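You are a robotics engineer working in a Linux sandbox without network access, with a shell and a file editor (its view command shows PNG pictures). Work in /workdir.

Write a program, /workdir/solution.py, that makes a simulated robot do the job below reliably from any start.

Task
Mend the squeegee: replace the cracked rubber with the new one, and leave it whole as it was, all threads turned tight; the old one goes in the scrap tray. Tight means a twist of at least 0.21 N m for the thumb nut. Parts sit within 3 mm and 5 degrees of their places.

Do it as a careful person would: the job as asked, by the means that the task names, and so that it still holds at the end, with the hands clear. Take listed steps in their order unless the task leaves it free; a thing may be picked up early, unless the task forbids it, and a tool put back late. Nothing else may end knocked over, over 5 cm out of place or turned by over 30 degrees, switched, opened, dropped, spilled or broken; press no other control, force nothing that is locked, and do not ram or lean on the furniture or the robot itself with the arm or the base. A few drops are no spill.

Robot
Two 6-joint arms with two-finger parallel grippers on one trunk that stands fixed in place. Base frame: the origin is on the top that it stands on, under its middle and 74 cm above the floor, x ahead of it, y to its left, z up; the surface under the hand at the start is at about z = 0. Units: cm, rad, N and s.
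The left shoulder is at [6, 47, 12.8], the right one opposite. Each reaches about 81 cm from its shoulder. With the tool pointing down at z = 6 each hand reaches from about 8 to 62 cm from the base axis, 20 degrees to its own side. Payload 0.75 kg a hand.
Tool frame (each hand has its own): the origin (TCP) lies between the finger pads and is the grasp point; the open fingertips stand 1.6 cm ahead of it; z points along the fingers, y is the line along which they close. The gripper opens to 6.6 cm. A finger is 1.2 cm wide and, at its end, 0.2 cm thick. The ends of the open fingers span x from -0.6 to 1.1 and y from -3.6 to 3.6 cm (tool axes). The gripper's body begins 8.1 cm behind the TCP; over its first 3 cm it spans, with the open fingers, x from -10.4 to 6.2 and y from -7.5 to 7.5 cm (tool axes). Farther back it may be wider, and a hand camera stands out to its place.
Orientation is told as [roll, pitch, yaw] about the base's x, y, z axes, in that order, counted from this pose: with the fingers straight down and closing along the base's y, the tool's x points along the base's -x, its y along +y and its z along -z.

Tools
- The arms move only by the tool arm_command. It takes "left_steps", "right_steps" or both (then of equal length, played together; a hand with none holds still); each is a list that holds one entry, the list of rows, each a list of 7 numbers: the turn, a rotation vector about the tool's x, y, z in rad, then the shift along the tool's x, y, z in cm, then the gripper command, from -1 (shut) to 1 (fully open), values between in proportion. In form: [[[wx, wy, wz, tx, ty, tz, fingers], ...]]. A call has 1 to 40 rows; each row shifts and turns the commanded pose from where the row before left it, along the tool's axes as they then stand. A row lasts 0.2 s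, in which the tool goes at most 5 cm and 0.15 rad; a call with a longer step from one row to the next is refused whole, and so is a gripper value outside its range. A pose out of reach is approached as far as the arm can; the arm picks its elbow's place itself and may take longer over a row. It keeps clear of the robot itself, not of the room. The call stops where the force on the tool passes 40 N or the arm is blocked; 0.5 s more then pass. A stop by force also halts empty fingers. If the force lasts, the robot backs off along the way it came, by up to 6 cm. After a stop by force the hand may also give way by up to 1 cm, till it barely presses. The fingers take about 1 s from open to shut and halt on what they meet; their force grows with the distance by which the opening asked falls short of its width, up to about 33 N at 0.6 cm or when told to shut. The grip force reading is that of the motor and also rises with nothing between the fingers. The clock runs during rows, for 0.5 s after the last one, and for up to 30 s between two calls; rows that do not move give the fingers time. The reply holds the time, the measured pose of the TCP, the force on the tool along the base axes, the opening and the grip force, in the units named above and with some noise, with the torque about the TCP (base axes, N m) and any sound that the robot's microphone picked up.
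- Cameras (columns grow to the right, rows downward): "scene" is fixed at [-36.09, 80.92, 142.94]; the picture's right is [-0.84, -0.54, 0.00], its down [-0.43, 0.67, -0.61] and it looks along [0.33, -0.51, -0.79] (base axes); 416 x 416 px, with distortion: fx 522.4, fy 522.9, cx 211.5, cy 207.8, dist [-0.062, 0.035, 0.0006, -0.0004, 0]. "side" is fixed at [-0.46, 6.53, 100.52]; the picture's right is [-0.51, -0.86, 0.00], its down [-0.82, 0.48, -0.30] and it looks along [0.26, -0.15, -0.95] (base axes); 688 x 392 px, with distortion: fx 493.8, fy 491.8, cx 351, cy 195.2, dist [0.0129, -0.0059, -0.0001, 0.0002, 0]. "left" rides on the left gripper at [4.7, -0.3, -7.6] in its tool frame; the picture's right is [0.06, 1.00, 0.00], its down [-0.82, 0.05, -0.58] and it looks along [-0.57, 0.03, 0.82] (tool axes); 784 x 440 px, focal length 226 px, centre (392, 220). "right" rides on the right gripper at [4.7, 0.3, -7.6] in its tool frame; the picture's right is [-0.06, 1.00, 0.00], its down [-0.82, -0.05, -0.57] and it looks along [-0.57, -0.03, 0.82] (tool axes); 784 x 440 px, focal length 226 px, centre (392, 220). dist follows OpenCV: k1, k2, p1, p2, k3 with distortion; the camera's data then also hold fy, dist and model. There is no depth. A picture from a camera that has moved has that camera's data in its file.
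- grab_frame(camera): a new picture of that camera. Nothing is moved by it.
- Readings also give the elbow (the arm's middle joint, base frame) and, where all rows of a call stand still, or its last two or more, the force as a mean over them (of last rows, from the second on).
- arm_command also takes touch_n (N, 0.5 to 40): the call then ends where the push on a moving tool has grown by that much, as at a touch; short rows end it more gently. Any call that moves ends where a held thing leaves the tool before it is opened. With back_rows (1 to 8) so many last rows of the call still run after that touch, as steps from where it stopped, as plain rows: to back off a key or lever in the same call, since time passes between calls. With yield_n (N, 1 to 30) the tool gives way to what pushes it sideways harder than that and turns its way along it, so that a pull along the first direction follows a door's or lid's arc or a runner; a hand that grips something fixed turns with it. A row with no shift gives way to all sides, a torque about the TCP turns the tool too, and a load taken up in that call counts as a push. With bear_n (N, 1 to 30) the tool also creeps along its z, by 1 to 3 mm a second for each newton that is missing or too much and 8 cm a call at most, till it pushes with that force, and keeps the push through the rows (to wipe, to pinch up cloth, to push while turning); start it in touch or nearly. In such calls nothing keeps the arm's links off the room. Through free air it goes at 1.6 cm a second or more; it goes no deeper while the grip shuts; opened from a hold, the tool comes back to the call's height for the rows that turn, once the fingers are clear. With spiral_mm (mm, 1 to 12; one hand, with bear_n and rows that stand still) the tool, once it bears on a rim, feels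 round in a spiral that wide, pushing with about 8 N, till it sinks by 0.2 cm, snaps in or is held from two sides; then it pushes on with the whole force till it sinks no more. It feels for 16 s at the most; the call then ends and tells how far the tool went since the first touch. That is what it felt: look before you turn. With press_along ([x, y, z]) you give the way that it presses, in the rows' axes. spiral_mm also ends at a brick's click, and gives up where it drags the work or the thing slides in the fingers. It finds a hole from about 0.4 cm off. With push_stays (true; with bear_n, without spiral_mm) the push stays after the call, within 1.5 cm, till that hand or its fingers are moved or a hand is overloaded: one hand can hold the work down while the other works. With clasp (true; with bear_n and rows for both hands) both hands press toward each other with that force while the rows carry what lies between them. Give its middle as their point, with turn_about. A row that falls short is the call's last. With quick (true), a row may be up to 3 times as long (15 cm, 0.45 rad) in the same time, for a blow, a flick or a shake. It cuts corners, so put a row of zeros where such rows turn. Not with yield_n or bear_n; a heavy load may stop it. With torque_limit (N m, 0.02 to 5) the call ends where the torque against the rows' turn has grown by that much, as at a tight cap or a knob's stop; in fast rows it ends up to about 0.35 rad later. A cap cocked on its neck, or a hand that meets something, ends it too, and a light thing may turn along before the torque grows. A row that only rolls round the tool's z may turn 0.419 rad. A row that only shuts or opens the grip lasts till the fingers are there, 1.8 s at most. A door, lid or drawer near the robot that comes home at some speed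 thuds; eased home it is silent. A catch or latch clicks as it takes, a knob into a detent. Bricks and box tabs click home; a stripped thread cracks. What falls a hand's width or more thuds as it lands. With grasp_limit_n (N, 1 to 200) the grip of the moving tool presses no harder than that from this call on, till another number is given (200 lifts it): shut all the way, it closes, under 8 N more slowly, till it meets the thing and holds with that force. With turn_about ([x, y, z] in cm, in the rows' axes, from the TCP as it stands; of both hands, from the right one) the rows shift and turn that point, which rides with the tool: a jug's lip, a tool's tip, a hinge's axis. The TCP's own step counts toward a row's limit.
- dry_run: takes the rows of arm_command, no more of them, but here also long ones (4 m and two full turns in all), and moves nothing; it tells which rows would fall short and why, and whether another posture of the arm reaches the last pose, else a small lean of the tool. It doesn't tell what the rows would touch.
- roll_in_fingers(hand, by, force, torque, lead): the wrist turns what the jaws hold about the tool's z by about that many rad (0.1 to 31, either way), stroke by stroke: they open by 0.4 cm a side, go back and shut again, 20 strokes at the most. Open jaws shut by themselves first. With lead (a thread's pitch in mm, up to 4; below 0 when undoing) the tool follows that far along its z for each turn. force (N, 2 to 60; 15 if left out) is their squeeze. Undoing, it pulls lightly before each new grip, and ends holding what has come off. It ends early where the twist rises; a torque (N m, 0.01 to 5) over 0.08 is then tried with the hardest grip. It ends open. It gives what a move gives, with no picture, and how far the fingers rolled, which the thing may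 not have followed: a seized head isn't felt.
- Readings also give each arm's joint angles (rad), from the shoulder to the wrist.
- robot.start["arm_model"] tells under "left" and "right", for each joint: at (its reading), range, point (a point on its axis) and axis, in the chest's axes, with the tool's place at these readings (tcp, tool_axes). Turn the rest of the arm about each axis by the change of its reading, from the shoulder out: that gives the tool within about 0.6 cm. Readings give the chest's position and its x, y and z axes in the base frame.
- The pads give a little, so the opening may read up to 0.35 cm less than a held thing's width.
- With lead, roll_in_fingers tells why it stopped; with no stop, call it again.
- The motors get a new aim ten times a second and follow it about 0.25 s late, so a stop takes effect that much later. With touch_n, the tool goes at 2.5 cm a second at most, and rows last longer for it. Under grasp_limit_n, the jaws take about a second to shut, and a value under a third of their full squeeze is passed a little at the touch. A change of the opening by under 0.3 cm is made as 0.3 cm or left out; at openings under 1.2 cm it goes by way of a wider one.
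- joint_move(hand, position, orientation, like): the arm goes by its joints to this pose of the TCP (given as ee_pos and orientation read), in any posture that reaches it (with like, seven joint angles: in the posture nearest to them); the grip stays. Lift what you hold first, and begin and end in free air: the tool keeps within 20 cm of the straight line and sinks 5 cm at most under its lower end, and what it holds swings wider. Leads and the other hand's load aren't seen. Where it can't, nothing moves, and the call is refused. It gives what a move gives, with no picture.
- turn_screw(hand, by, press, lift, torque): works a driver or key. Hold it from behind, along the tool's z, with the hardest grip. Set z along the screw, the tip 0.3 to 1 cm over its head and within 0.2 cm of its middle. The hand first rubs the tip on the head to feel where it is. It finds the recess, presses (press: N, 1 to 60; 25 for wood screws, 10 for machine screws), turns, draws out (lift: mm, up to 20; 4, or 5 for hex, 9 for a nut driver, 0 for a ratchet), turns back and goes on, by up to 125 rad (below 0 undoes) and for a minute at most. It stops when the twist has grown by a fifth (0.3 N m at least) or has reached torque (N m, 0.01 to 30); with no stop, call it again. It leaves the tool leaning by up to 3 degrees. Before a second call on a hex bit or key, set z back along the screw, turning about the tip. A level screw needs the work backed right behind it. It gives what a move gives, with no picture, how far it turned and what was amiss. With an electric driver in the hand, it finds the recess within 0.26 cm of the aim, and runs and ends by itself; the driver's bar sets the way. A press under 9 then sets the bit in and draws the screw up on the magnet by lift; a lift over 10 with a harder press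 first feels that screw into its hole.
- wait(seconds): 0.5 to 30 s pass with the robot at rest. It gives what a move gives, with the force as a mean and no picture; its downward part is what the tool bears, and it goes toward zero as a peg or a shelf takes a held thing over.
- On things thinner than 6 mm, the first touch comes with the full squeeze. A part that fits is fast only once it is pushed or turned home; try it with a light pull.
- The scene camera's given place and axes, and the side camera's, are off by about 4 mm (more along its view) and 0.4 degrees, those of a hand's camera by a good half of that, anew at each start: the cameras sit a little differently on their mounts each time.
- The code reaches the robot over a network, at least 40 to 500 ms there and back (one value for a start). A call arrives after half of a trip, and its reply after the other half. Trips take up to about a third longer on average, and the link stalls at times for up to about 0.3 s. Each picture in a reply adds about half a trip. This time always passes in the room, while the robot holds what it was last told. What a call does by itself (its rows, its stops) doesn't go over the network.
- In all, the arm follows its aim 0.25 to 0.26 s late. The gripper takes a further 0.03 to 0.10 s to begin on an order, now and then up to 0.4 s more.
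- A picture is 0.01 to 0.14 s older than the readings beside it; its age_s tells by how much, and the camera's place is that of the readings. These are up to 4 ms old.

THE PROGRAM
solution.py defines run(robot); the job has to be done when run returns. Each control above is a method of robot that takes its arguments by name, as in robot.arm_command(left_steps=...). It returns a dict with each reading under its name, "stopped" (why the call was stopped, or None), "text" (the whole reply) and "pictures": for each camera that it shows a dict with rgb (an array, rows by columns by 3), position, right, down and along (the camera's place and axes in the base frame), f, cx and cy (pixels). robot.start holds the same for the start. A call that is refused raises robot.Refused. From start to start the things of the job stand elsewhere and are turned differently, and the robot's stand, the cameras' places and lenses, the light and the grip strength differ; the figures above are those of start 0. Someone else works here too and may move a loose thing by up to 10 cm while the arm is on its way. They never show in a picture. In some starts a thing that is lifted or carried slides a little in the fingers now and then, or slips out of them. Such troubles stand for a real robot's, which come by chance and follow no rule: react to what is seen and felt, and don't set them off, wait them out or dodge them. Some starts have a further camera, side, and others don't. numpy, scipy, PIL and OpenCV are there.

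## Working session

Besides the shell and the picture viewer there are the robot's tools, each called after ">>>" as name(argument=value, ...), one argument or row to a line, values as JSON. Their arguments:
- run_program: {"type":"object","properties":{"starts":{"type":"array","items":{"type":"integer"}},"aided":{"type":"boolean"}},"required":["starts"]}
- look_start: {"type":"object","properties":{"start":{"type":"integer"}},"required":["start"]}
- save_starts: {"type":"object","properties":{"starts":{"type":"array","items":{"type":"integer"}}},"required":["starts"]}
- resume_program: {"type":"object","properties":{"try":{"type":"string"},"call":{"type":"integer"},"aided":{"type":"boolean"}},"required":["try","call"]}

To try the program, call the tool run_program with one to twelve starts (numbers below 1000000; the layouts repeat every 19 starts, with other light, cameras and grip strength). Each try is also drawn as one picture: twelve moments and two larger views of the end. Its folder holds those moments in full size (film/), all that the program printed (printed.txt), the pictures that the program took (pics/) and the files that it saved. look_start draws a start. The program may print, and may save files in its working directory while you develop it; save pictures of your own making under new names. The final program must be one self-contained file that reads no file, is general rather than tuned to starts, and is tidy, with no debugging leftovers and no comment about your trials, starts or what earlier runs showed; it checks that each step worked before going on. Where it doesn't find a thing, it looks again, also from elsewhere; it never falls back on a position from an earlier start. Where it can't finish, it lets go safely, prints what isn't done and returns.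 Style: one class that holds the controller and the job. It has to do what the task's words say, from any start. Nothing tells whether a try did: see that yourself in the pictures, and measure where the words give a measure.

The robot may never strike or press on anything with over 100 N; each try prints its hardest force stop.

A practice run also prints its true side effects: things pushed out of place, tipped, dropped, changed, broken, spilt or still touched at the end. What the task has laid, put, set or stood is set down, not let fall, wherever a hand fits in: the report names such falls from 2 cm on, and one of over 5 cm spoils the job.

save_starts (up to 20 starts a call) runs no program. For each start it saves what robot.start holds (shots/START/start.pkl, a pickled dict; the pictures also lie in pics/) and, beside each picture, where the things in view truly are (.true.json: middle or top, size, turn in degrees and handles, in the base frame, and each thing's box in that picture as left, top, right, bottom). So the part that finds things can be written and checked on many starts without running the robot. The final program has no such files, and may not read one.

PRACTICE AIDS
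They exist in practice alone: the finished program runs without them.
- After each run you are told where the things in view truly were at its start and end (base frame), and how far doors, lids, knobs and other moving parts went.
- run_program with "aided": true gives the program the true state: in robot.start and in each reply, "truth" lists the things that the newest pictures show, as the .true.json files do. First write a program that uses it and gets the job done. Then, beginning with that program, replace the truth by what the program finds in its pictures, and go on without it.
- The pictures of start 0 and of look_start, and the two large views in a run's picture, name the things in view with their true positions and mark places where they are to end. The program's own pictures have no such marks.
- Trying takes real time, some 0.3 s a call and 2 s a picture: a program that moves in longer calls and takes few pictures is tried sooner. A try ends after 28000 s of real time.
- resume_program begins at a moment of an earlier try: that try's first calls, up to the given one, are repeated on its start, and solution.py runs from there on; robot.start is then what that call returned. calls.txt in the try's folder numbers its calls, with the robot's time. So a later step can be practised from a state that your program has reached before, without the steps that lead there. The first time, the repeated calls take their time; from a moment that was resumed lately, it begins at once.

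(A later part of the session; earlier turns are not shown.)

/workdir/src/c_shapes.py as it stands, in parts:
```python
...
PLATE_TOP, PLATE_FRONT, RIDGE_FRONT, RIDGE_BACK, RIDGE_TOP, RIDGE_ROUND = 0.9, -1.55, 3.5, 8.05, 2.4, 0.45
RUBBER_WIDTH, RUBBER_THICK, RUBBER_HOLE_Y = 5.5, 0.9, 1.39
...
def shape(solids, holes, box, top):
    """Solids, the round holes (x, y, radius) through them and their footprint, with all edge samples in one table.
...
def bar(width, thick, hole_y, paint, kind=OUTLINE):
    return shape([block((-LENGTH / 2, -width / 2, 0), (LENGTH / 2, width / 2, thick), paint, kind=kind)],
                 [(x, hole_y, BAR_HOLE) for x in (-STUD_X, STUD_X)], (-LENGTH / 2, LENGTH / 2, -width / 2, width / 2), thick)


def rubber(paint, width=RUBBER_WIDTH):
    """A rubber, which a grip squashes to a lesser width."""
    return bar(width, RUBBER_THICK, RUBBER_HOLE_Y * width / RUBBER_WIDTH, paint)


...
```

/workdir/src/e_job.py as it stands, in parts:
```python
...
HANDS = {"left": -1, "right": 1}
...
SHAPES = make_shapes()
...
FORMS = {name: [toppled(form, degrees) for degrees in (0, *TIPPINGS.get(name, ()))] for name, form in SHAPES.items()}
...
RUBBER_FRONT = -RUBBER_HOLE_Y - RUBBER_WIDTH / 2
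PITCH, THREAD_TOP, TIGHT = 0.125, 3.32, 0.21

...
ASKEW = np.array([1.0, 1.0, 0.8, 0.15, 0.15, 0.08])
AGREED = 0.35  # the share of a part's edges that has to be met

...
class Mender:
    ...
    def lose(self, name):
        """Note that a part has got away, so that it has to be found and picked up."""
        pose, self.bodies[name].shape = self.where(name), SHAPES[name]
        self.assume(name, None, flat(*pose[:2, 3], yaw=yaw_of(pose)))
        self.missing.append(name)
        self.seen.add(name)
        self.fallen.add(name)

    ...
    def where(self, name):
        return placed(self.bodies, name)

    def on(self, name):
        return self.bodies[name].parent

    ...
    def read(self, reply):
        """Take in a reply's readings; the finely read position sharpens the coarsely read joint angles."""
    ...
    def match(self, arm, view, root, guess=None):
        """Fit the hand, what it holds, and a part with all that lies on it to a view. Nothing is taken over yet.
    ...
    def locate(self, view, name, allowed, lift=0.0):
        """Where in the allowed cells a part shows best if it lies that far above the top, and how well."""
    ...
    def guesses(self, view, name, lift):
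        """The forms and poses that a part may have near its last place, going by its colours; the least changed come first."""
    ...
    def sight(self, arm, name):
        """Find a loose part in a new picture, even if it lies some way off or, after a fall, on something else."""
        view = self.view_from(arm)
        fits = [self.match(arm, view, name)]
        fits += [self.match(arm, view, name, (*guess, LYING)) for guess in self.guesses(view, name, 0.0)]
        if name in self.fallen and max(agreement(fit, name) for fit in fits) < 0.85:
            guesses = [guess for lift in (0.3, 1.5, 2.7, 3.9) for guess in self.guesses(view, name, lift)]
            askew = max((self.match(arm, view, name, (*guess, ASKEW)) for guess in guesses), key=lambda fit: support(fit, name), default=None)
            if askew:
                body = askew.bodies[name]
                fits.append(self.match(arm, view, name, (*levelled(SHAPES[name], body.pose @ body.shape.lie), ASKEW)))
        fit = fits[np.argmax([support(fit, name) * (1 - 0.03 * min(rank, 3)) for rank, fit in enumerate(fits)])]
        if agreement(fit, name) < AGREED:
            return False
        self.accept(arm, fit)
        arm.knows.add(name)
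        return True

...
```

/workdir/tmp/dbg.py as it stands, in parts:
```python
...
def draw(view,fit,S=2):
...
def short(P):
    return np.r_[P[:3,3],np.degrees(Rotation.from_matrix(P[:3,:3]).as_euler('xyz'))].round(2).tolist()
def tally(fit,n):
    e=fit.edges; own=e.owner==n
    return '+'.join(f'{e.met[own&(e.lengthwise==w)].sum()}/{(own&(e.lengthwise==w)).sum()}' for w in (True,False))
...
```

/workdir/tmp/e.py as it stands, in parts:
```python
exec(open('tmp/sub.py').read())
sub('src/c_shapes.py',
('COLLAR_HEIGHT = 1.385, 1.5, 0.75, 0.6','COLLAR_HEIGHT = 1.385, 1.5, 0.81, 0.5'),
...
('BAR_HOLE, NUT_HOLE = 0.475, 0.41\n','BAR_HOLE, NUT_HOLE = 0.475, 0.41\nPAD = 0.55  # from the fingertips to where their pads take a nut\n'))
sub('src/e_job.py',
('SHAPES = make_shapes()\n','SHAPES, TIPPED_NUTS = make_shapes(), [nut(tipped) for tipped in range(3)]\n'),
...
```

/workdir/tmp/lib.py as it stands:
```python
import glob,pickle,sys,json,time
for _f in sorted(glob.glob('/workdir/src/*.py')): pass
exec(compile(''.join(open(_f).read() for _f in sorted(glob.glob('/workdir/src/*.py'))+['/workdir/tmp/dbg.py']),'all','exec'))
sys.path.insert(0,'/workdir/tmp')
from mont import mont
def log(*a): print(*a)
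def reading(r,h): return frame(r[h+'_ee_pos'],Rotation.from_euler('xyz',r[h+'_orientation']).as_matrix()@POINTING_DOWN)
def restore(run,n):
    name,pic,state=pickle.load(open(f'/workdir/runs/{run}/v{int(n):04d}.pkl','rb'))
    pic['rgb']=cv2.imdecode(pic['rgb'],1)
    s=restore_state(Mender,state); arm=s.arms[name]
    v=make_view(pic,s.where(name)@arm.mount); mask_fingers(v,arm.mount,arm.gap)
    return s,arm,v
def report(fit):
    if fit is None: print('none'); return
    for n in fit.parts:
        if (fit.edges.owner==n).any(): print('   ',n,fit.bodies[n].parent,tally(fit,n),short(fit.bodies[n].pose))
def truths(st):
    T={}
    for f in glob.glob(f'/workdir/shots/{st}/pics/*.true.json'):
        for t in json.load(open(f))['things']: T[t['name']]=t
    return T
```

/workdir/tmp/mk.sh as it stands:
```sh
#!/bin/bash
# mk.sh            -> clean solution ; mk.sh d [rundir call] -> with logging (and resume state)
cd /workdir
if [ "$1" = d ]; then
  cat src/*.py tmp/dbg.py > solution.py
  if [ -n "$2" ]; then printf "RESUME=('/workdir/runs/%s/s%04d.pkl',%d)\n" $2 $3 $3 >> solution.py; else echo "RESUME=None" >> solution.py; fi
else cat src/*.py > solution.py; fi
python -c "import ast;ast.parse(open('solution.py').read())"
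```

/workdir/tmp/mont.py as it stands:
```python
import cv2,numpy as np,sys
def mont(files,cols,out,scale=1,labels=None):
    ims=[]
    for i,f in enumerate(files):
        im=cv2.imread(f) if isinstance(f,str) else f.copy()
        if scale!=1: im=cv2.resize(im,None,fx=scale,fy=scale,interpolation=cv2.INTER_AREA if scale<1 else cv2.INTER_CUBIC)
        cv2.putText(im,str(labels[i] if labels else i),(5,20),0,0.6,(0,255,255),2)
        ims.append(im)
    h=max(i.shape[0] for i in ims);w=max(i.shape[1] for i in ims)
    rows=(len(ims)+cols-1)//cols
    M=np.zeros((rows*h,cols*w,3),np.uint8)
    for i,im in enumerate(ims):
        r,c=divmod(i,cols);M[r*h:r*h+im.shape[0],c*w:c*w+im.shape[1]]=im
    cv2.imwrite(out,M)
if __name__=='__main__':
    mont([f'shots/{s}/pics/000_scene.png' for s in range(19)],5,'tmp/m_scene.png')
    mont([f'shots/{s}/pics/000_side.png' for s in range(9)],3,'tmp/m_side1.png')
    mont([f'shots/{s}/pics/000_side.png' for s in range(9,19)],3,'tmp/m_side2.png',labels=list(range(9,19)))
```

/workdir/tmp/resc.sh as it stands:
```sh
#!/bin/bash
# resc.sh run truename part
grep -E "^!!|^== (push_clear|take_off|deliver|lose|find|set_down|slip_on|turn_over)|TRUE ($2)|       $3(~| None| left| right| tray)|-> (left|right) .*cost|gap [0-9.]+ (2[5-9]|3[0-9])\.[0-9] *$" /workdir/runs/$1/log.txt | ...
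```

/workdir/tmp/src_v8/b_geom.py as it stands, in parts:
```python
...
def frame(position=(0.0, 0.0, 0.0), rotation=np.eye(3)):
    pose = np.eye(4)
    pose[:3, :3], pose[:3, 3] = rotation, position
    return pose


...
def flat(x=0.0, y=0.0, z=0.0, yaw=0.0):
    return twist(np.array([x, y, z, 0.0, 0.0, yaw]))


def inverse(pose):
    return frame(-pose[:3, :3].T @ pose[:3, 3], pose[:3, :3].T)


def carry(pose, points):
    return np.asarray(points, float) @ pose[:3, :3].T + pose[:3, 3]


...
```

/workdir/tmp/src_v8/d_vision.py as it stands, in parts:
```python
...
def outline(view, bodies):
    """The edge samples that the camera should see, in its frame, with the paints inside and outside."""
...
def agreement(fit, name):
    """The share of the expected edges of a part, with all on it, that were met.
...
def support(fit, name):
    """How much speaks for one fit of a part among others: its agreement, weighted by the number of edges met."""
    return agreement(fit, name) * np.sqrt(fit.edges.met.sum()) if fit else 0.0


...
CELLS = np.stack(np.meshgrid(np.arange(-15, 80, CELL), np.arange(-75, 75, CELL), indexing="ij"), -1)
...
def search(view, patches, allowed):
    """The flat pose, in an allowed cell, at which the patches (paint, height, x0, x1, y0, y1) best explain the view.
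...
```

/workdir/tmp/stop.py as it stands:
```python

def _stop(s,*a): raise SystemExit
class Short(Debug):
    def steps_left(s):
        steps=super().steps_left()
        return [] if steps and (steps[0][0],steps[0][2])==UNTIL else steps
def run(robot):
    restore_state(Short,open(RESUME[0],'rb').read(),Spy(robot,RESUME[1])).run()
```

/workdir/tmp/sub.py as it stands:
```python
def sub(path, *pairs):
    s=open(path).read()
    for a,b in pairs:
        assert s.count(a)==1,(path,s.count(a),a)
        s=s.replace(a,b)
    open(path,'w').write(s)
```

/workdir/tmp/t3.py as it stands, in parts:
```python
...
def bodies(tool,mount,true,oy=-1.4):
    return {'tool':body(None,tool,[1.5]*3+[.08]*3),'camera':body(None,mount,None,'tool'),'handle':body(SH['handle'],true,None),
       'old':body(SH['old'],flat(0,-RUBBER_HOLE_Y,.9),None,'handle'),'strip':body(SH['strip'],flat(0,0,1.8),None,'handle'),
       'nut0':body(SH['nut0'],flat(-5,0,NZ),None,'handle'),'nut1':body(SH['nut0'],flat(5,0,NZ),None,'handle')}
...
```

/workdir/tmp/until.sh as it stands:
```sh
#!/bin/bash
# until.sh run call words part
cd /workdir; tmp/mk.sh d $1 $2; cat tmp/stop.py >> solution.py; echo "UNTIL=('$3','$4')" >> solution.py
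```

View /workdir/tmp/m1.png

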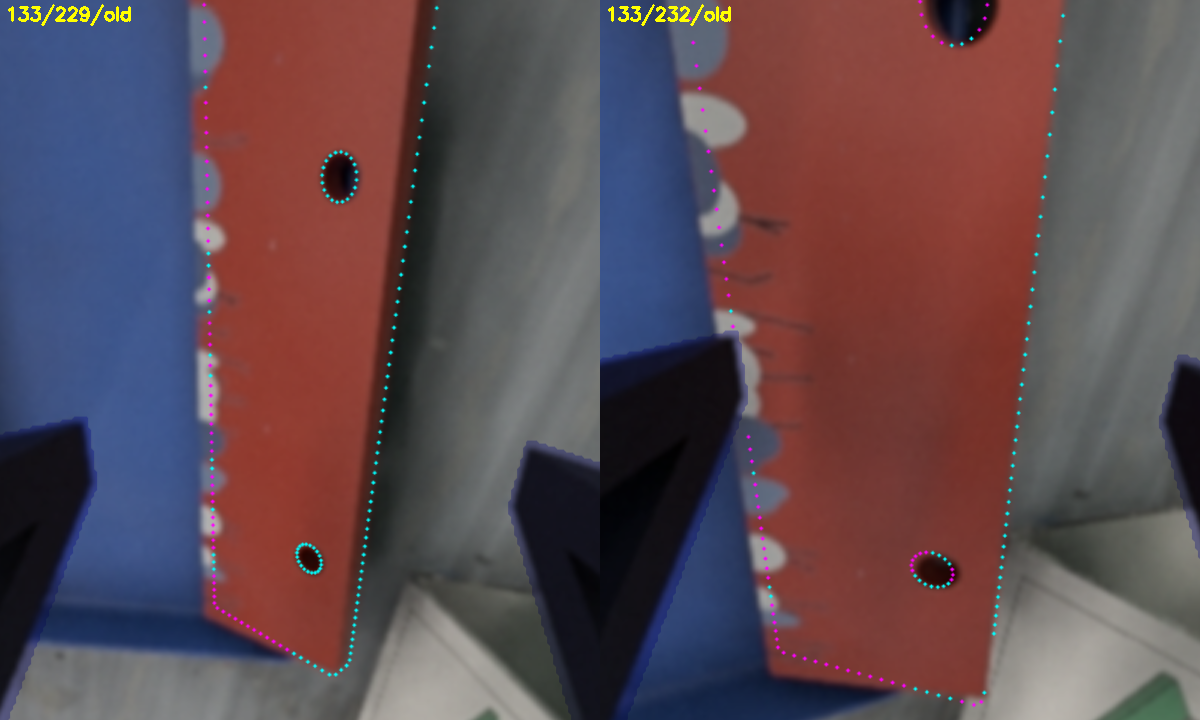

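```bash
cd /workdir && cat > tmp/askew.py <<'E'
# askew.py part truename : replay sight() on all stored views of a fallen part, compare with the truth
exec(open('/workdir/tmp/lib.py').read())
import re
from multiprocessing import Pool
name,tn=sys.argv[1:3]
cases=[]
for f in sorted(glob.glob('/workdir/runs/03[1-9]_*/log.txt')+glob.glob('/workdir/runs/04*/log.txt')):
    L=open(f).read().split('\n'); run=f.split('/')[-2]
    for i,l in enumerate(L):
        if re.match(f'== sight \\w+ {name} @',l):
            m=re.match(r'#(\d+) grab',L[i+1]); t=[x for x in L[i+2:i+11] if x.strip().startswith('TRUE '+tn)]
            if m and t:
                c,yaw,tilt=re.search(r'(\[.*?\]) (\S+) (\S+)',t[0]).groups()
                if 6<float(tilt)<174: cases.append((run,int(m[1]),eval(c),float(tilt)))
seen=set(); keep=[]
for c in cases:
    k=(c[0],tuple(c[2]),c[3])
    if sum(1 for x in keep if (x[0],tuple(x[2]),x[3])==k)<2: keep.append(c)
def one(c):
    run,n,cen,tilt=c
    s,arm,v=restore(run,n); s.view_from=lambda arm:v
    if not s.sight(arm,name): return run,n,tilt,None
    b=s.bodies[name]; P=s.where(name)@b.shape.lie; m=carry(P,(0,0,SHAPES[name].middle))
    return run,n,tilt,(np.degrees(np.arccos(abs(P[2,2]))),m[2]-cen[2])
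with Pool(6) as p: R=p.map(one,keep)
errs=[]
for run,n,tilt,r in R:
    t=min(tilt,180-tilt); errs.append(99 if r is None else abs(r[0]-t))
    if errs[-1]>3: print(run[:3]+run[-3:],n,t,'->','none' if r is None else f'{r[0]:.0f} dz{r[1]:.2f}',end=' | ')
print('\n',len(R),'views; median',np.median(errs).round(1),'over 3:',sum(e>3 for e in errs),'over 8:',sum(e>8 for e in errs))
E
nproc; export OMP_NUM_THREADS=1; time python tmp/askew.py old cracked
```

```text
2
035132 274 18.0 -> 25 dz-1.97 | 035133 222 31.0 -> 38 dz-0.20 | 035133 225 31.0 -> 39 dz-0.24 | 035135 277 42.0 -> 71 dz0.94 | 035135 280 42.0 -> 47 dz-0.20 | 035135 292 40.0 -> 48 dz-0.08 | 035135 300 40.0 -> 48 dz-0.09 | 035135 319 38.0 -> 45 dz-0.11 | 035135 348 44.0 -> 76 dz2.04 | 035135 351 44.0 -> 50 dz-0.15 | 035136 263 24.0 -> 32 dz-0.19 | 035136 266 24.0 -> 35 dz-0.56 | 040133 226 31.0 -> 38 dz-0.18 | 040133 229 31.0 -> 42 dz-0.19 | 
 32 views; median 1.2 over 3: 14 over 8: 5
real	0m30.519s
user	0m58.280s
sys	0m0.676s
```

```bash
cd /workdir && python - <<'E'
exec(open('tmp/sub.py').read())
sub('src/c_shapes.py',('''    """A rubber, which a grip squashes to a lesser width."""
    return bar(width, RUBBER_THICK, RUBBER_HOLE_Y * width / RUBBER_WIDTH, paint)
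''','''    """A rubber, which a grip squashes to a lesser width. The red one's worn lip makes no true outline."""
    made = bar(width, RUBBER_THICK, RUBBER_HOLE_Y * width / RUBBER_WIDTH, paint)
    worn = made.edges["lengthwise"] & (made.edges["point"][:, 1] < 0) & (made.edges["point"][:, 2] > 0) & (paint == "red")
    made.edges = {key: column[~worn] for key, column in made.edges.items()}
    return made
'''))
E
export OMP_NUM_THREADS=1; python tmp/askew.py old cracked; sed -i 's/ & (made.edges\["point"\]\[:, 2\] > 0) & (paint == "red")/ \& (paint == "red")/' src/c_shapes.py;  python tmp/askew.py old cracked; python tmp/askew.py new "new rubber"; python tmp/askew.py strip clamp
```

```text
035135 277 42.0 -> 39 dz-0.12 | 035135 292 40.0 -> 48 dz-0.08 | 035135 300 40.0 -> 48 dz-0.09 | 
 32 views; median 0.5 over 3: 3 over 8: 0
035135 277 42.0 -> 39 dz-0.12 | 035135 292 40.0 -> 48 dz-0.18 | 035135 300 40.0 -> 48 dz-0.18 | 035135 348 44.0 -> 41 dz-0.14 | 
 32 views; median 0.5 over 3: 4 over 8: 0
035132 352 7.0 -> 0 dz-0.65 | 035132 355 7.0 -> 0 dz-0.65 | 
 26 views; median 0.5 over 3: 2 over 8: 0
031120 310 47.0 -> none | 032120 312 47.0 -> none | 033120 312 47.0 -> none | 034120 312 47.0 -> none | 035132 479 45.0 -> none | 035132 498 45.0 -> none | 035134 439 7.0 -> none | 035134 444 7.0 -> none | 035136 520 30.0 -> none | 035136 529 30.0 -> 10 dz-0.00 | 035138 465 15.0 -> none | 038132 617 26.0 -> 20 dz-0.41 | 039136 524 30.0 -> none | 
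 46 views; median 1.1 over 3: 13 over 8: 12
```

```bash
cd /workdir && sed -i 's/\[:, 1\] < 0) & (paint == "red")/[:, 1] < 0) \& (made.edges["point"][:, 2] > 0) \& (paint == "red")/' src/c_shapes.py && grep -n "worn =" src/c_shapes.py && tmp/until.sh 035_start133 220 fit new
```

```text
95:    worn = made.edges["lengthwise"] & (made.edges["point"][:, 1] < 0) & (made.edges["point"][:, 2] > 0) & (paint == "red")
```

>>> resume_program(
  try="035_start133",
  call=220,
  aided=true,
)

```text
start 133: the program ran to its end; ended at 482 s after 57 calls; force stops 0; side effects: none; picture: runs/041_start133/film.png
truly, at the start (base frame, cm): squeegee handle middle [28.7, -7.7, 2.2], turned -112.0 degrees; new rubber middle [24.8, -29.3, 0.5], turned -131.0 degrees; clamp strip middle [25.7, -6.5, 2.2], turned -112.0 degrees; thumb nut middle [27.5, -1.8, 3.3], turned -112.0 degrees; thumb nut middle [23.8, -11.1, 3.3], turned -112.0 degrees; cracked rubber middle [24.4, -5.9, 1.4], turned -112.0 degrees; scrap top [32.6, 21.9, 0.4], turned -79.0 degrees; scrap tray middle [32.6, 21.9, 1.3], turned -79.0 degrees; squeegee leaflet middle [54.8, -5.0, 13.3], turned -85.0 degrees
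truly, at the end (base frame, cm): squeegee handle middle [28.1, -8.0, 2.2], turned -112.0 degrees; new rubber middle [24.8, -29.3, 0.5], turned -131.0 degrees; clamp strip middle [17.6, -0.3, 0.4], turned -112.0 degrees; thumb nut middle [12.7, -14.5, 0.8], turned -14.0 degrees; thumb nut middle [19.6, -20.2, 0.8], turned -38.0 degrees; cracked rubber middle [32.6, 22.2, 0.9], turned -79.0 degrees; scrap top [32.6, 21.9, 0.4], turned -79.0 degrees; scrap tray middle [32.6, 21.9, 1.3], turned -79.0 degrees
Trouble: the cracked rubber doesn't lie where it was put.
The squeegee is mended.
```

```bash
cd /workdir && tmp/resc.sh 041_start133 "cracked|scrap tray" old 20; tmp/until.sh 035_start135 248 fit new
```

```text
== find old @223
 TRUE cracked rubber [37.4, 21.5, 2.4] -78.0 31
 TRUE scrap tray [32.6, 21.9, 1.3] -79.0 0
 old~6 None [37.85, 21.14, 1.7, 24.97, -1.36, -78.66]
== take_off old @226
== push_clear old @226
 -> left 4.91 cost 0.3 0.0 True
 -> left 4.91 cost 0.3 0.0 True
gap 5.25
 TRUE cracked rubber [37.3, 21.4, 5.9] -78.0 31
 old~6 left [-0.08, -0.04, 2.27, -179.29, 1.06, -179.71]
== set_down left old .. @240
 TRUE cracked rubber [43.8, 33.1, 7.2] -78.0 6
== lose old @248
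!! TROUBLE in set_down the cracked rubber doesn't lie where it was put
== find old @248
 TRUE cracked rubber [43.9, 33.2, 0.5] -78.0 0
 old None [44.15, 32.98, -0.0, 0.02, 0.0, -78.29]
== deliver old @251
== push_clear old @251
```

>>> resume_program(
  try="035_start135",
  call=248,
  aided=true,
)

```text
start 135: the program ran to its end; ended at 472 s after 41 calls; force stops 0; side effects: none; picture: runs/042_start135/film.png
truly, at the start (base frame, cm): squeegee handle middle [37.0, 1.9, 2.2], turned -8.0 degrees; new rubber middle [27.0, -29.7, 0.5], turned -25.0 degrees; clamp strip middle [36.6, -1.3, 2.2], turned -8.0 degrees; thumb nut middle [31.6, -0.6, 3.3], turned -8.0 degrees; thumb nut middle [41.5, -2.0, 3.3], turned -8.0 degrees; cracked rubber middle [36.4, -2.7, 1.4], turned -8.0 degrees; scrap top [43.6, 22.4, 0.4], turned -90.0 degrees; scrap tray middle [43.6, 22.4, 1.3], turned -90.0 degrees; squeegee leaflet middle [62.9, -2.3, 13.3], turned -96.0 degrees
truly, at the end (base frame, cm): squeegee handle middle [36.5, 1.8, 2.2], turned -7.0 degrees; new rubber middle [27.0, -29.7, 0.5], turned -25.0 degrees; clamp strip middle [34.1, -18.9, 0.4], turned -7.0 degrees; thumb nut middle [28.0, -11.2, 0.8], turned 101.0 degrees; thumb nut middle [36.1, -11.0, 0.8], turned 113.0 degrees; cracked rubber middle [43.7, 22.5, 0.9], turned -90.0 degrees; scrap top [43.6, 22.4, 0.4], turned -90.0 degrees; scrap tray middle [43.6, 22.4, 1.3], turned -90.0 degrees
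Trouble: the cracked rubber doesn't show where it should be.
Trouble: the cracked rubber has been moved.
The squeegee is mended.
```

```bash
cd /workdir && tmp/resc.sh 042_start135 "cracked|scrap tray" old 20; tmp/until.sh 035_start132 477 fit nut0
```

```text
== find old @251
 TRUE cracked rubber [35.8, 25.0, 1.9] -90.0 32
 TRUE scrap tray [43.6, 22.4, 1.3] -90.0 0
 old~7 None [36.45, 25.13, 1.02, 25.18, -0.12, -90.63]
== take_off old @254
== push_clear old @254
 -> left 1.56 cost 0.2 0.0 True
 -> left 1.56 cost 0.2 0.0 True
 TRUE cracked rubber [32.0, 21.5, 0.5] -93.0 0
!! TROUBLE in approach the cracked rubber doesn't show where it should be
== take_off old @261
== push_clear old @261
 -> left 4.7 cost 0.3 0.0 True
 -> left 4.7 cost 0.3 0.0 True
 old None [32.39, 21.61, -0.0, -0.0, 0.0, -94.22]
!! TROUBLE in approach the cracked rubber has been moved
== deliver old @264
== push_clear old @264
 -> left 4.64 cost 0.1 0.0 True
 -> left 4.64 cost 0.1 0.0 True
```

>>> resume_program(
  try="035_start132",
  call=477,
  aided=true,
)

```text
start 132: the program ran to its end; ended at 1716 s after 341 calls; force stops 0; side effects: none; picture: runs/043_start132/film.png
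truly, at the start (base frame, cm): squeegee handle middle [18.6, -12.0, 2.2], turned -26.0 degrees; new rubber middle [37.5, -37.1, 0.5], turned -75.0 degrees; clamp strip middle [17.2, -14.9, 2.2], turned -26.0 degrees; thumb nut middle [12.7, -12.7, 3.3], turned -26.0 degrees; thumb nut middle [21.7, -17.1, 3.3], turned -26.0 degrees; cracked rubber middle [16.6, -16.2, 1.4], turned -26.0 degrees; scrap top [8.2, 21.3, 0.4], turned -79.0 degrees; squeegee leaflet middle [44.2, -3.1, 13.3], turned -98.0 degrees; scrap tray middle [8.2, 21.3, 1.3], turned -79.0 degrees
truly, at the end (base frame, cm): squeegee handle middle [19.1, -11.7, 2.2], turned -27.0 degrees; new rubber middle [17.1, -15.8, 1.4], turned -27.0 degrees; clamp strip middle [19.3, -13.5, 2.1], turned -27.0 degrees; thumb nut middle [11.7, -22.6, 0.8], turned 72.0 degrees; thumb nut middle [18.7, -26.6, 0.8], turned 40.0 degrees; cracked rubber middle [8.1, 21.4, 0.9], turned -80.0 degrees; scrap top [8.2, 21.4, 0.4], turned -79.0 degrees; scrap tray middle [8.2, 21.4, 1.3], turned -79.0 degrees; lid middle [52.0, 79.0, 8.1], turned -80.0 degrees; empty brown ink tub middle [52.0, 79.0, 4.1], turned -80.0 degrees
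Trouble: the clamp strip can't be found.
Trouble: the clamp strip can't be found.
Trouble: the clamp strip can't be found.
Trouble: the clamp strip can't be found.
Trouble: the clamp strip can't be found.
Trouble: the clamp strip can't be found.
Trouble: the clamp strip can't be found.
Trouble: the clamp strip can't be found.
Trouble: the clamp strip can't be found.
Trouble: the clamp strip can't be found.
Not done: find the clamp strip; fit the clamp strip; fit the first thumb nut; screw down the first thumb nut; fit the second thumb nut; screw down the second thumb nut; tighten again the first thumb nut; tighten again the second thumb nut; check the squeegee; check the scrap tray.
```

```bash
cd /workdir && tmp/resc.sh 043_start132 "clamp|squeegee h" strip 24
```

```text
== find strip @480
 TRUE squeegee handle [19.1, -11.7, 2.2] -27.0 0
 TRUE clamp strip [19.3, -13.5, 2.1] -27.0 45
!! TROUBLE in find the clamp strip can't be found
== find strip @514
!! TROUBLE in find the clamp strip can't be found
== find strip @548
!! TROUBLE in find the clamp strip can't be found
== find strip @582
!! TROUBLE in find the clamp strip can't be found
== find strip @616
!! TROUBLE in find the clamp strip can't be found
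== find strip @650
!! TROUBLE in find the clamp strip can't be found
== find strip @684
!! TROUBLE in find the clamp strip can't be found
== find strip @715
!! TROUBLE in find the clamp strip can't be found
== find strip @749
!! TROUBLE in find the clamp strip can't be found
== find strip @783
!! TROUBLE in find the clamp strip can't be found
```

```bash
cd /workdir; L=$(ls runs/043_start132/v04[89]* runs/043_start132/v050* | sed 's/.*v0*//; s/.pkl//' | tr '\n' ' '); echo $L; python - <<'E'
exec(open('/workdir/tmp/lib.py').read())
import os
ns=sorted(int(f[1:5]) for f in os.listdir('runs/043_start132') if f[0]=='v')[:2]
ims=[]
for n in ns:
    s,arm,v=restore('043_start132',n)
    for lift in (0,.3,1.5,2.7):
        g,sc=s.locate(v,'strip',np.linalg.norm(CELLS-s.where('strip')[:2,3],axis=-1)<14,lift)
        print(n,lift,g is not None and short(g),round(float(sc),2))
    ims.append(np.clip(v.rgb,0,255).astype(np.uint8)[:330,150:640,::-1].copy())
mont(ims,2,'/workdir/tmp/m1.png',1.5,labels=[str(n) for n in ns])
E
```

```text
483 486 493 496 499 502 506 508
483 0 False -inf
483 0.3 False -inf
483 1.5 False -inf
483 2.7 [13.44, -18.69, 0.0, 0.0, 0.0, -46.57] -410.42
486 0 [12.69, -23.75, 0.0, 0.0, 0.0, 81.91] -92.17
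486 0.3 [4.38, -18.31, 0.0, 0.0, 0.0, -69.91] -293.14
486 1.5 False -inf
486 2.7 False -inf
```

View /workdir/tmp/m1.png

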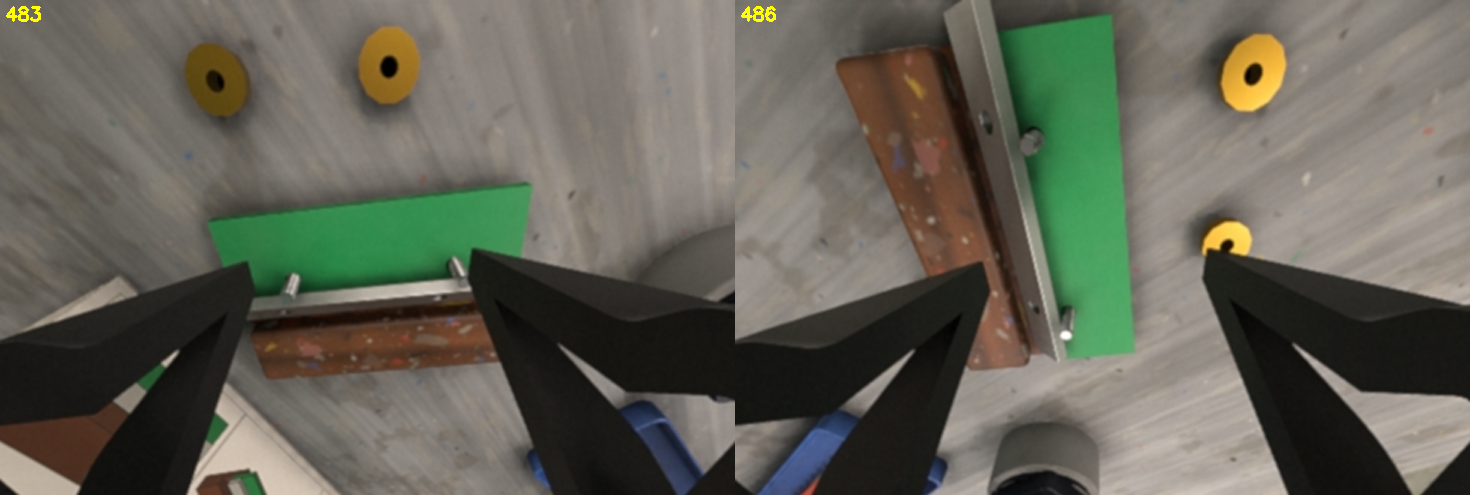

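```bash
cd /workdir && python - <<'E'
exec(open('tmp/sub.py').read())
sub('src/e_job.py',('''            guesses = [guess for lift in (0.3, 1.5, 2.7, 3.9) for guess in self.guesses(view, name, lift)]
''','''            guesses = [guess for lift in (0.3, 1.5, 2.7, 3.9) for guess in self.guesses(view, name, lift)]
            if name == "strip":  # wedged in the groove it mirrors the ridge, and its holes hardly show
                guesses += [(form, self.where("handle") @ flat(x, GROOVE_Y, PLATE_TOP)) for form in FORMS[name][1:] for x in range(-6, 7, 2)]
'''),("PITCH, THREAD_TOP","GROOVE_Y = (RUBBER_FRONT + RUBBER_WIDTH + RIDGE_FRONT) / 2\nPITCH, THREAD_TOP"))
E
export OMP_NUM_THREADS=1; sed -i 's/Pool(6)/Pool(2)/' tmp/askew.py; time python tmp/askew.py strip clamp
cat > tmp/neg.py <<'E'
# groove hypotheses on views in which the strip is NOT in the groove
exec(open('/workdir/tmp/lib.py').read())
import re
out=[]
for f in sorted(glob.glob('/workdir/runs/037_*/log.txt')):
    L=open(f).read().split('\n'); run=f.split('/')[-2]
    ns=[int(re.match(r'#(\d+)',L[i+1])[1]) for i,l in enumerate(L) if re.match(r'== sight \w+ handle @',l)]
    for n in ns[2:8]:
        s,arm,v=restore(run,n)
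        if s.on('strip') in HANDS or s.on('strip')=='handle': continue
        s.lose('strip')
        fits=[s.match(arm,v,'strip',(form,s.where('handle')@flat(x,GROOVE_Y,PLATE_TOP),ASKEW)) for form in FORMS['strip'][1:] for x in range(-6,7,2)]
        out.append(round(float(max(agreement(f,'strip') for f in fits)),2))
print(sorted(out))
E
python tmp/neg.py
```

```text
031120 310 47.0 -> 40 dz-1.24 | 032120 312 47.0 -> none | 033120 312 47.0 -> 70 dz2.63 | 034120 312 47.0 -> 69 dz2.54 | 035132 479 45.0 -> 49 dz0.14 | 035132 498 45.0 -> 71 dz1.02 | 035134 439 7.0 -> none | 035134 444 7.0 -> none | 035136 529 30.0 -> 10 dz-0.00 | 038132 617 26.0 -> 20 dz-0.41 | 043132 483 45.0 -> 39 dz1.36 | 043132 486 45.0 -> none | 
 48 views; median 1.1 over 3: 12 over 8: 8
[0.07, 0.07, 0.07, 0.08, 0.08, 0.08, 0.09, 0.09, 0.09, 0.1, 0.11, 0.11, 0.11, 0.12, 0.12, 0.13, 0.13, 0.14, 0.15, 0.18, 0.19, 0.19, 0.19, 0.2, 0.22, 0.25, 0.33, 0.41, 0.5]
real	0m38.208s
user	1m9.342s
sys	0m0.819s
```

```bash
cd /workdir && python - <<'E'
exec(open('/workdir/tmp/lib.py').read())
ims=[]
for run,n in (('043_start132',486),('043_start132',483),('034_start120',312),('035_start132',498)):
    s,arm,v=restore(run,n); H=s.where('handle'); R=[]
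    for form in FORMS['strip'][1:]:
        for y in (1.8,2.43,3.0):
            for x in range(-6,7,2):
                f=s.match(arm,v,'strip',(form,H@flat(x,y,PLATE_TOP),ASKEW))
                if f: R.append((support(f,'strip'),agreement(f,'strip'),form.tipped,x,y,f))
    R.sort(key=lambda r:-r[0]); print(run,n)
    for r in R[:4]:
        b=r[5].bodies['strip']; print('  ',np.round(r[:5],2),tally(r[5],'strip'),short(inverse(H)@b.pose@b.shape.lie@frame((0,0,.4))))
    ims.append(draw(v,R[0][5],2)[:660,300:1280])
mont(ims,2,'/workdir/tmp/m1.png',.75)
E
```

```text
043_start132 486
   [ 10.76   0.94 -75.     4.     3.  ] 132/141+0/1 [3.92, 1.28, 5.91, -60.45, -4.19, -1.11]
   [10.51  0.92 75.    4.    2.43] 130/141+0/1 [3.88, 0.8, 6.56, 93.48, -5.07, -1.19]
   [  9.9    0.85 -75.     2.     3.  ] 137/162+0/1 [1.89, 1.3, 5.76, -61.8, -5.9, -1.37]
   [  9.17   0.77 -75.    -4.     2.43] 138/180+5/14 [-3.49, 1.68, 1.06, -64.18, 4.05, 1.02]
043_start132 483
   [ 11.18   0.99 -35.     2.     1.8 ] 126/127+1/2 [1.5, 1.43, 2.72, -42.71, 0.83, 0.69]
   [ 11.13   0.99 -35.     2.     2.43] 123/124+3/5 [1.57, 1.48, 2.6, -46.07, 0.01, 0.31]
   [ 10.82   0.98 -35.     2.     3.  ] 122/125+1/3 [1.3, 1.55, 2.61, -44.3, 0.86, 0.79]
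   [ 10.81   0.99 -35.     4.     2.43] 115/116+4/10 [4.55, 1.57, 2.4, -47.83, 0.49, 0.65]
034_start120 312
   [ 8.87  0.95 75.   -4.    1.8 ] 86/91+2/9 [-3.97, 2.08, 3.33, 65.84, -1.12, -0.99]
   [  8.59   0.92 -75.    -4.     2.43] 82/89+5/5 [-4.46, 1.47, 4.41, -100.7, -0.77, -0.76]
   [ 7.93  0.87 35.   -4.    3.  ] 77/89+7/8 [-3.7, 3.32, 0.99, 41.56, -0.84, -0.69]
   [ 7.74  0.88 35.   -4.    1.8 ] 78/89+0/0 [-4.02, 3.17, 1.0, 41.13, -1.02, -0.79]
035_start132 498
   [  9.74   0.84 -75.     0.     1.8 ] 133/158+1/3 [-0.41, 1.64, 3.0, -72.51, -2.92, -0.9]
   [  9.74   0.84 -75.     0.     2.43] 133/158+1/3 [-0.1, 1.74, 2.96, -71.18, -2.98, -0.92]
   [  9.71   0.84 -75.     0.     3.  ] 133/158+0/2 [-0.1, 1.82, 2.94, -70.14, -3.08, -0.97]
   [ 9.7   0.84 75.    0.    2.43] 132/157+1/6 [0.0, 1.14, 3.56, 91.39, -4.34, -1.47]
```

View /workdir/tmp/m1.png

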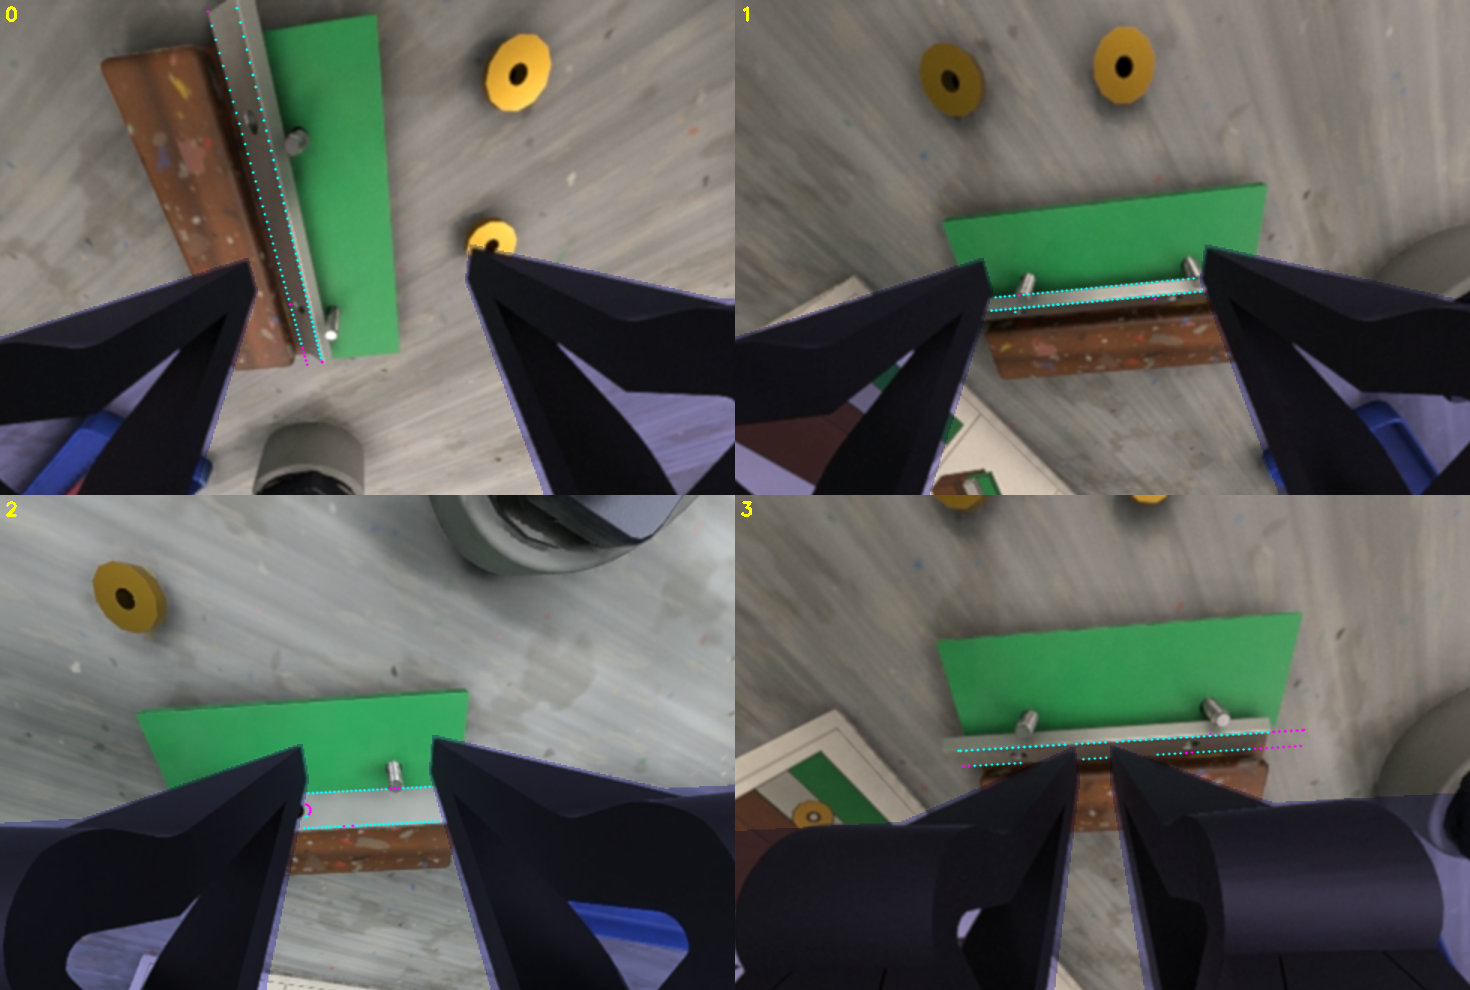

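```bash
cd /workdir && python - <<'E'
exec(open('tmp/sub.py').read())
sub('src/e_job.py',('''            guesses = [guess for lift in (0.3, 1.5, 2.7, 3.9) for guess in self.guesses(view, name, lift)]
''','''            guesses = [(*guess, ASKEW) for lift in (0.3, 1.5, 2.7, 3.9) for guess in self.guesses(view, name, lift)]
'''),('''                guesses += [(form, self.where("handle") @ flat(x, GROOVE_Y, PLATE_TOP)) for form in FORMS[name][1:] for x in range(-6, 7, 2)]
''','''                guesses += [(form, self.where("handle") @ flat(x, GROOVE_Y, PLATE_TOP), WEDGED) for form in FORMS[name][1:] for x in range(-6, 7, 2)]
'''),("(self.match(arm, view, name, (*guess, ASKEW)) for guess in guesses)","(self.match(arm, view, name, guess) for guess in guesses)"),
("body.pose @ body.shape.lie), ASKEW)))","body.pose @ body.shape.lie), body.spread)))"),
("AGREED = 0.35","WEDGED = np.array([1.0, 0.5, 0.03, 0.2, 0.003, 0.01])\nAGREED = 0.35"))
E
export OMP_NUM_THREADS=1; python tmp/askew.py strip clamp; sed -i 's/,ASKEW)) for form/,WEDGED)) for form/' tmp/neg.py; python tmp/neg.py
```

```text
031120 310 47.0 -> 55 dz0.09 | 032120 312 47.0 -> 52 dz-0.21 | 033120 312 47.0 -> 54 dz0.06 | 034120 312 47.0 -> 54 dz0.06 | 035132 479 45.0 -> 52 dz-0.19 | 035132 498 45.0 -> none | 035134 439 7.0 -> none | 035134 444 7.0 -> none | 035136 529 30.0 -> 10 dz-0.00 | 035138 465 15.0 -> 22 dz-0.57 | 038132 617 26.0 -> 20 dz-0.41 | 043132 483 45.0 -> 56 dz-0.20 | 
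 48 views; median 1.3 over 3: 12 over 8: 5
[0.06, 0.07, 0.07, 0.08, 0.08, 0.09, 0.09, 0.09, 0.09, 0.09, 0.1, 0.11, 0.12, 0.12, 0.13, 0.13, 0.14, 0.14, 0.14, 0.16, 0.16, 0.17, 0.18, 0.18, 0.18, 0.2, 0.26, 0.29, 0.48]
```

```bash
cd /workdir && python - <<'E'
exec(open('tmp/sub.py').read())
sub('src/e_job.py',("            if askew:\n","            if agreement(askew, name) > 0.55:\n"))
E
export OMP_NUM_THREADS=1; python tmp/askew.py strip clamp;  python tmp/askew.py old cracked; python tmp/askew.py new "new rubber"; tmp/until.sh 035_start132 477 fit nut0
```

```text
031120 310 47.0 -> 55 dz0.09 | 032120 312 47.0 -> 52 dz-0.21 | 033120 312 47.0 -> 54 dz0.06 | 034120 312 47.0 -> 54 dz0.06 | 035132 479 45.0 -> 52 dz-0.19 | 035132 498 45.0 -> none | 035134 439 7.0 -> none | 035134 444 7.0 -> none | 035136 529 30.0 -> 10 dz-0.00 | 035138 465 15.0 -> 22 dz-0.57 | 038132 617 26.0 -> 20 dz-0.41 | 043132 483 45.0 -> 56 dz-0.20 | 
 48 views; median 1.3 over 3: 12 over 8: 5
035135 277 42.0 -> 39 dz-0.12 | 035135 292 40.0 -> 48 dz-0.08 | 035135 300 40.0 -> 48 dz-0.09 | 
 36 views; median 0.4 over 3: 3 over 8: 0
035132 352 7.0 -> 0 dz-0.65 | 035132 355 7.0 -> 0 dz-0.65 | 
 26 views; median 0.5 over 3: 2 over 8: 0
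```

>>> resume_program(
  try="035_start132",
  call=477,
  aided=true,
)

```text
start 132: the program ran to its end; ended at 1054 s after 62 calls; force stops 0; side effects: none; picture: runs/044_start132/film.png
truly, at the start (base frame, cm): squeegee handle middle [18.6, -12.0, 2.2], turned -26.0 degrees; new rubber middle [37.5, -37.1, 0.5], turned -75.0 degrees; clamp strip middle [17.2, -14.9, 2.2], turned -26.0 degrees; thumb nut middle [12.7, -12.7, 3.3], turned -26.0 degrees; thumb nut middle [21.7, -17.1, 3.3], turned -26.0 degrees; cracked rubber middle [16.6, -16.2, 1.4], turned -26.0 degrees; scrap top [8.2, 21.3, 0.4], turned -79.0 degrees; squeegee leaflet middle [44.2, -3.1, 13.3], turned -98.0 degrees; scrap tray middle [8.2, 21.3, 1.3], turned -79.0 degrees
truly, at the end (base frame, cm): squeegee handle middle [19.4, -11.8, 2.2], turned -26.0 degrees; new rubber middle [17.4, -16.0, 1.4], turned -26.0 degrees; clamp strip middle [18.1, -14.7, 2.2], turned -26.0 degrees; thumb nut middle [11.7, -22.6, 0.8], turned 72.0 degrees; thumb nut middle [18.7, -26.6, 0.8], turned 40.0 degrees; cracked rubber middle [8.1, 21.4, 0.9], turned -80.0 degrees; scrap top [8.2, 21.4, 0.4], turned -79.0 degrees; scrap tray middle [8.2, 21.4, 1.3], turned -79.0 degrees; lid middle [52.0, 79.0, 8.1], turned -80.0 degrees; empty brown ink tub middle [52.0, 79.0, 4.1], turned -80.0 degrees
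Trouble: the clamp strip doesn't lie where it was put.
The squeegee is mended.
```

```bash
cd /workdir && tmp/resc.sh 044_start132 "clamp|squeegee h" strip 30
```

```text
== find strip @480
 TRUE squeegee handle [19.1, -11.7, 2.2] -27.0 0
 TRUE clamp strip [19.3, -13.5, 2.1] -27.0 45
 strip~-52 None [20.3, -14.28, 0.67, -3.84, -0.01, -27.26]
== take_off strip @483
== push_clear strip @483
 -> right 5.81 cost 15.2 0.0 True
 -> right 5.81 cost 15.2 0.0 True
 strip~-46 None [19.78, -13.83, 0.76, -0.18, -1.36, -27.33]
gap 0.71
 TRUE squeegee handle [19.1, -11.8, 2.2] -27.0 0
 TRUE clamp strip [19.5, -13.2, 6.6] -27.0 92
== set_down right strip .. @496
 TRUE clamp strip [28.5, -35.0, 6.7] -11.0 62
== lose strip @503
!! TROUBLE in set_down the clamp strip doesn't lie where it was put
== find strip @503
 TRUE clamp strip [28.5, -35.2, 0.4] -12.0 0
 strip None [28.69, -35.43, -0.0, -0.01, -0.0, -12.04]
== deliver strip @506
== push_clear strip @506
 -> right 6.07 cost 0.2 0.0 True
 -> right 6.07 cost 0.2 0.0 True
gap 2.42
 TRUE clamp strip [28.3, -35.3, 5.5] -11.0 0
 strip right [-0.08, 0.01, 1.76, 179.92, -0.04, -179.94]
== slip_on right strip @519
 TRUE clamp strip [28.3, -35.3, 5.5] -11.0 1
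 TRUE clamp strip [12.5, -16.4, 7.1] -27.0 1
 TRUE clamp strip [17.8, -14.8, 5.4] -27.0 1
```

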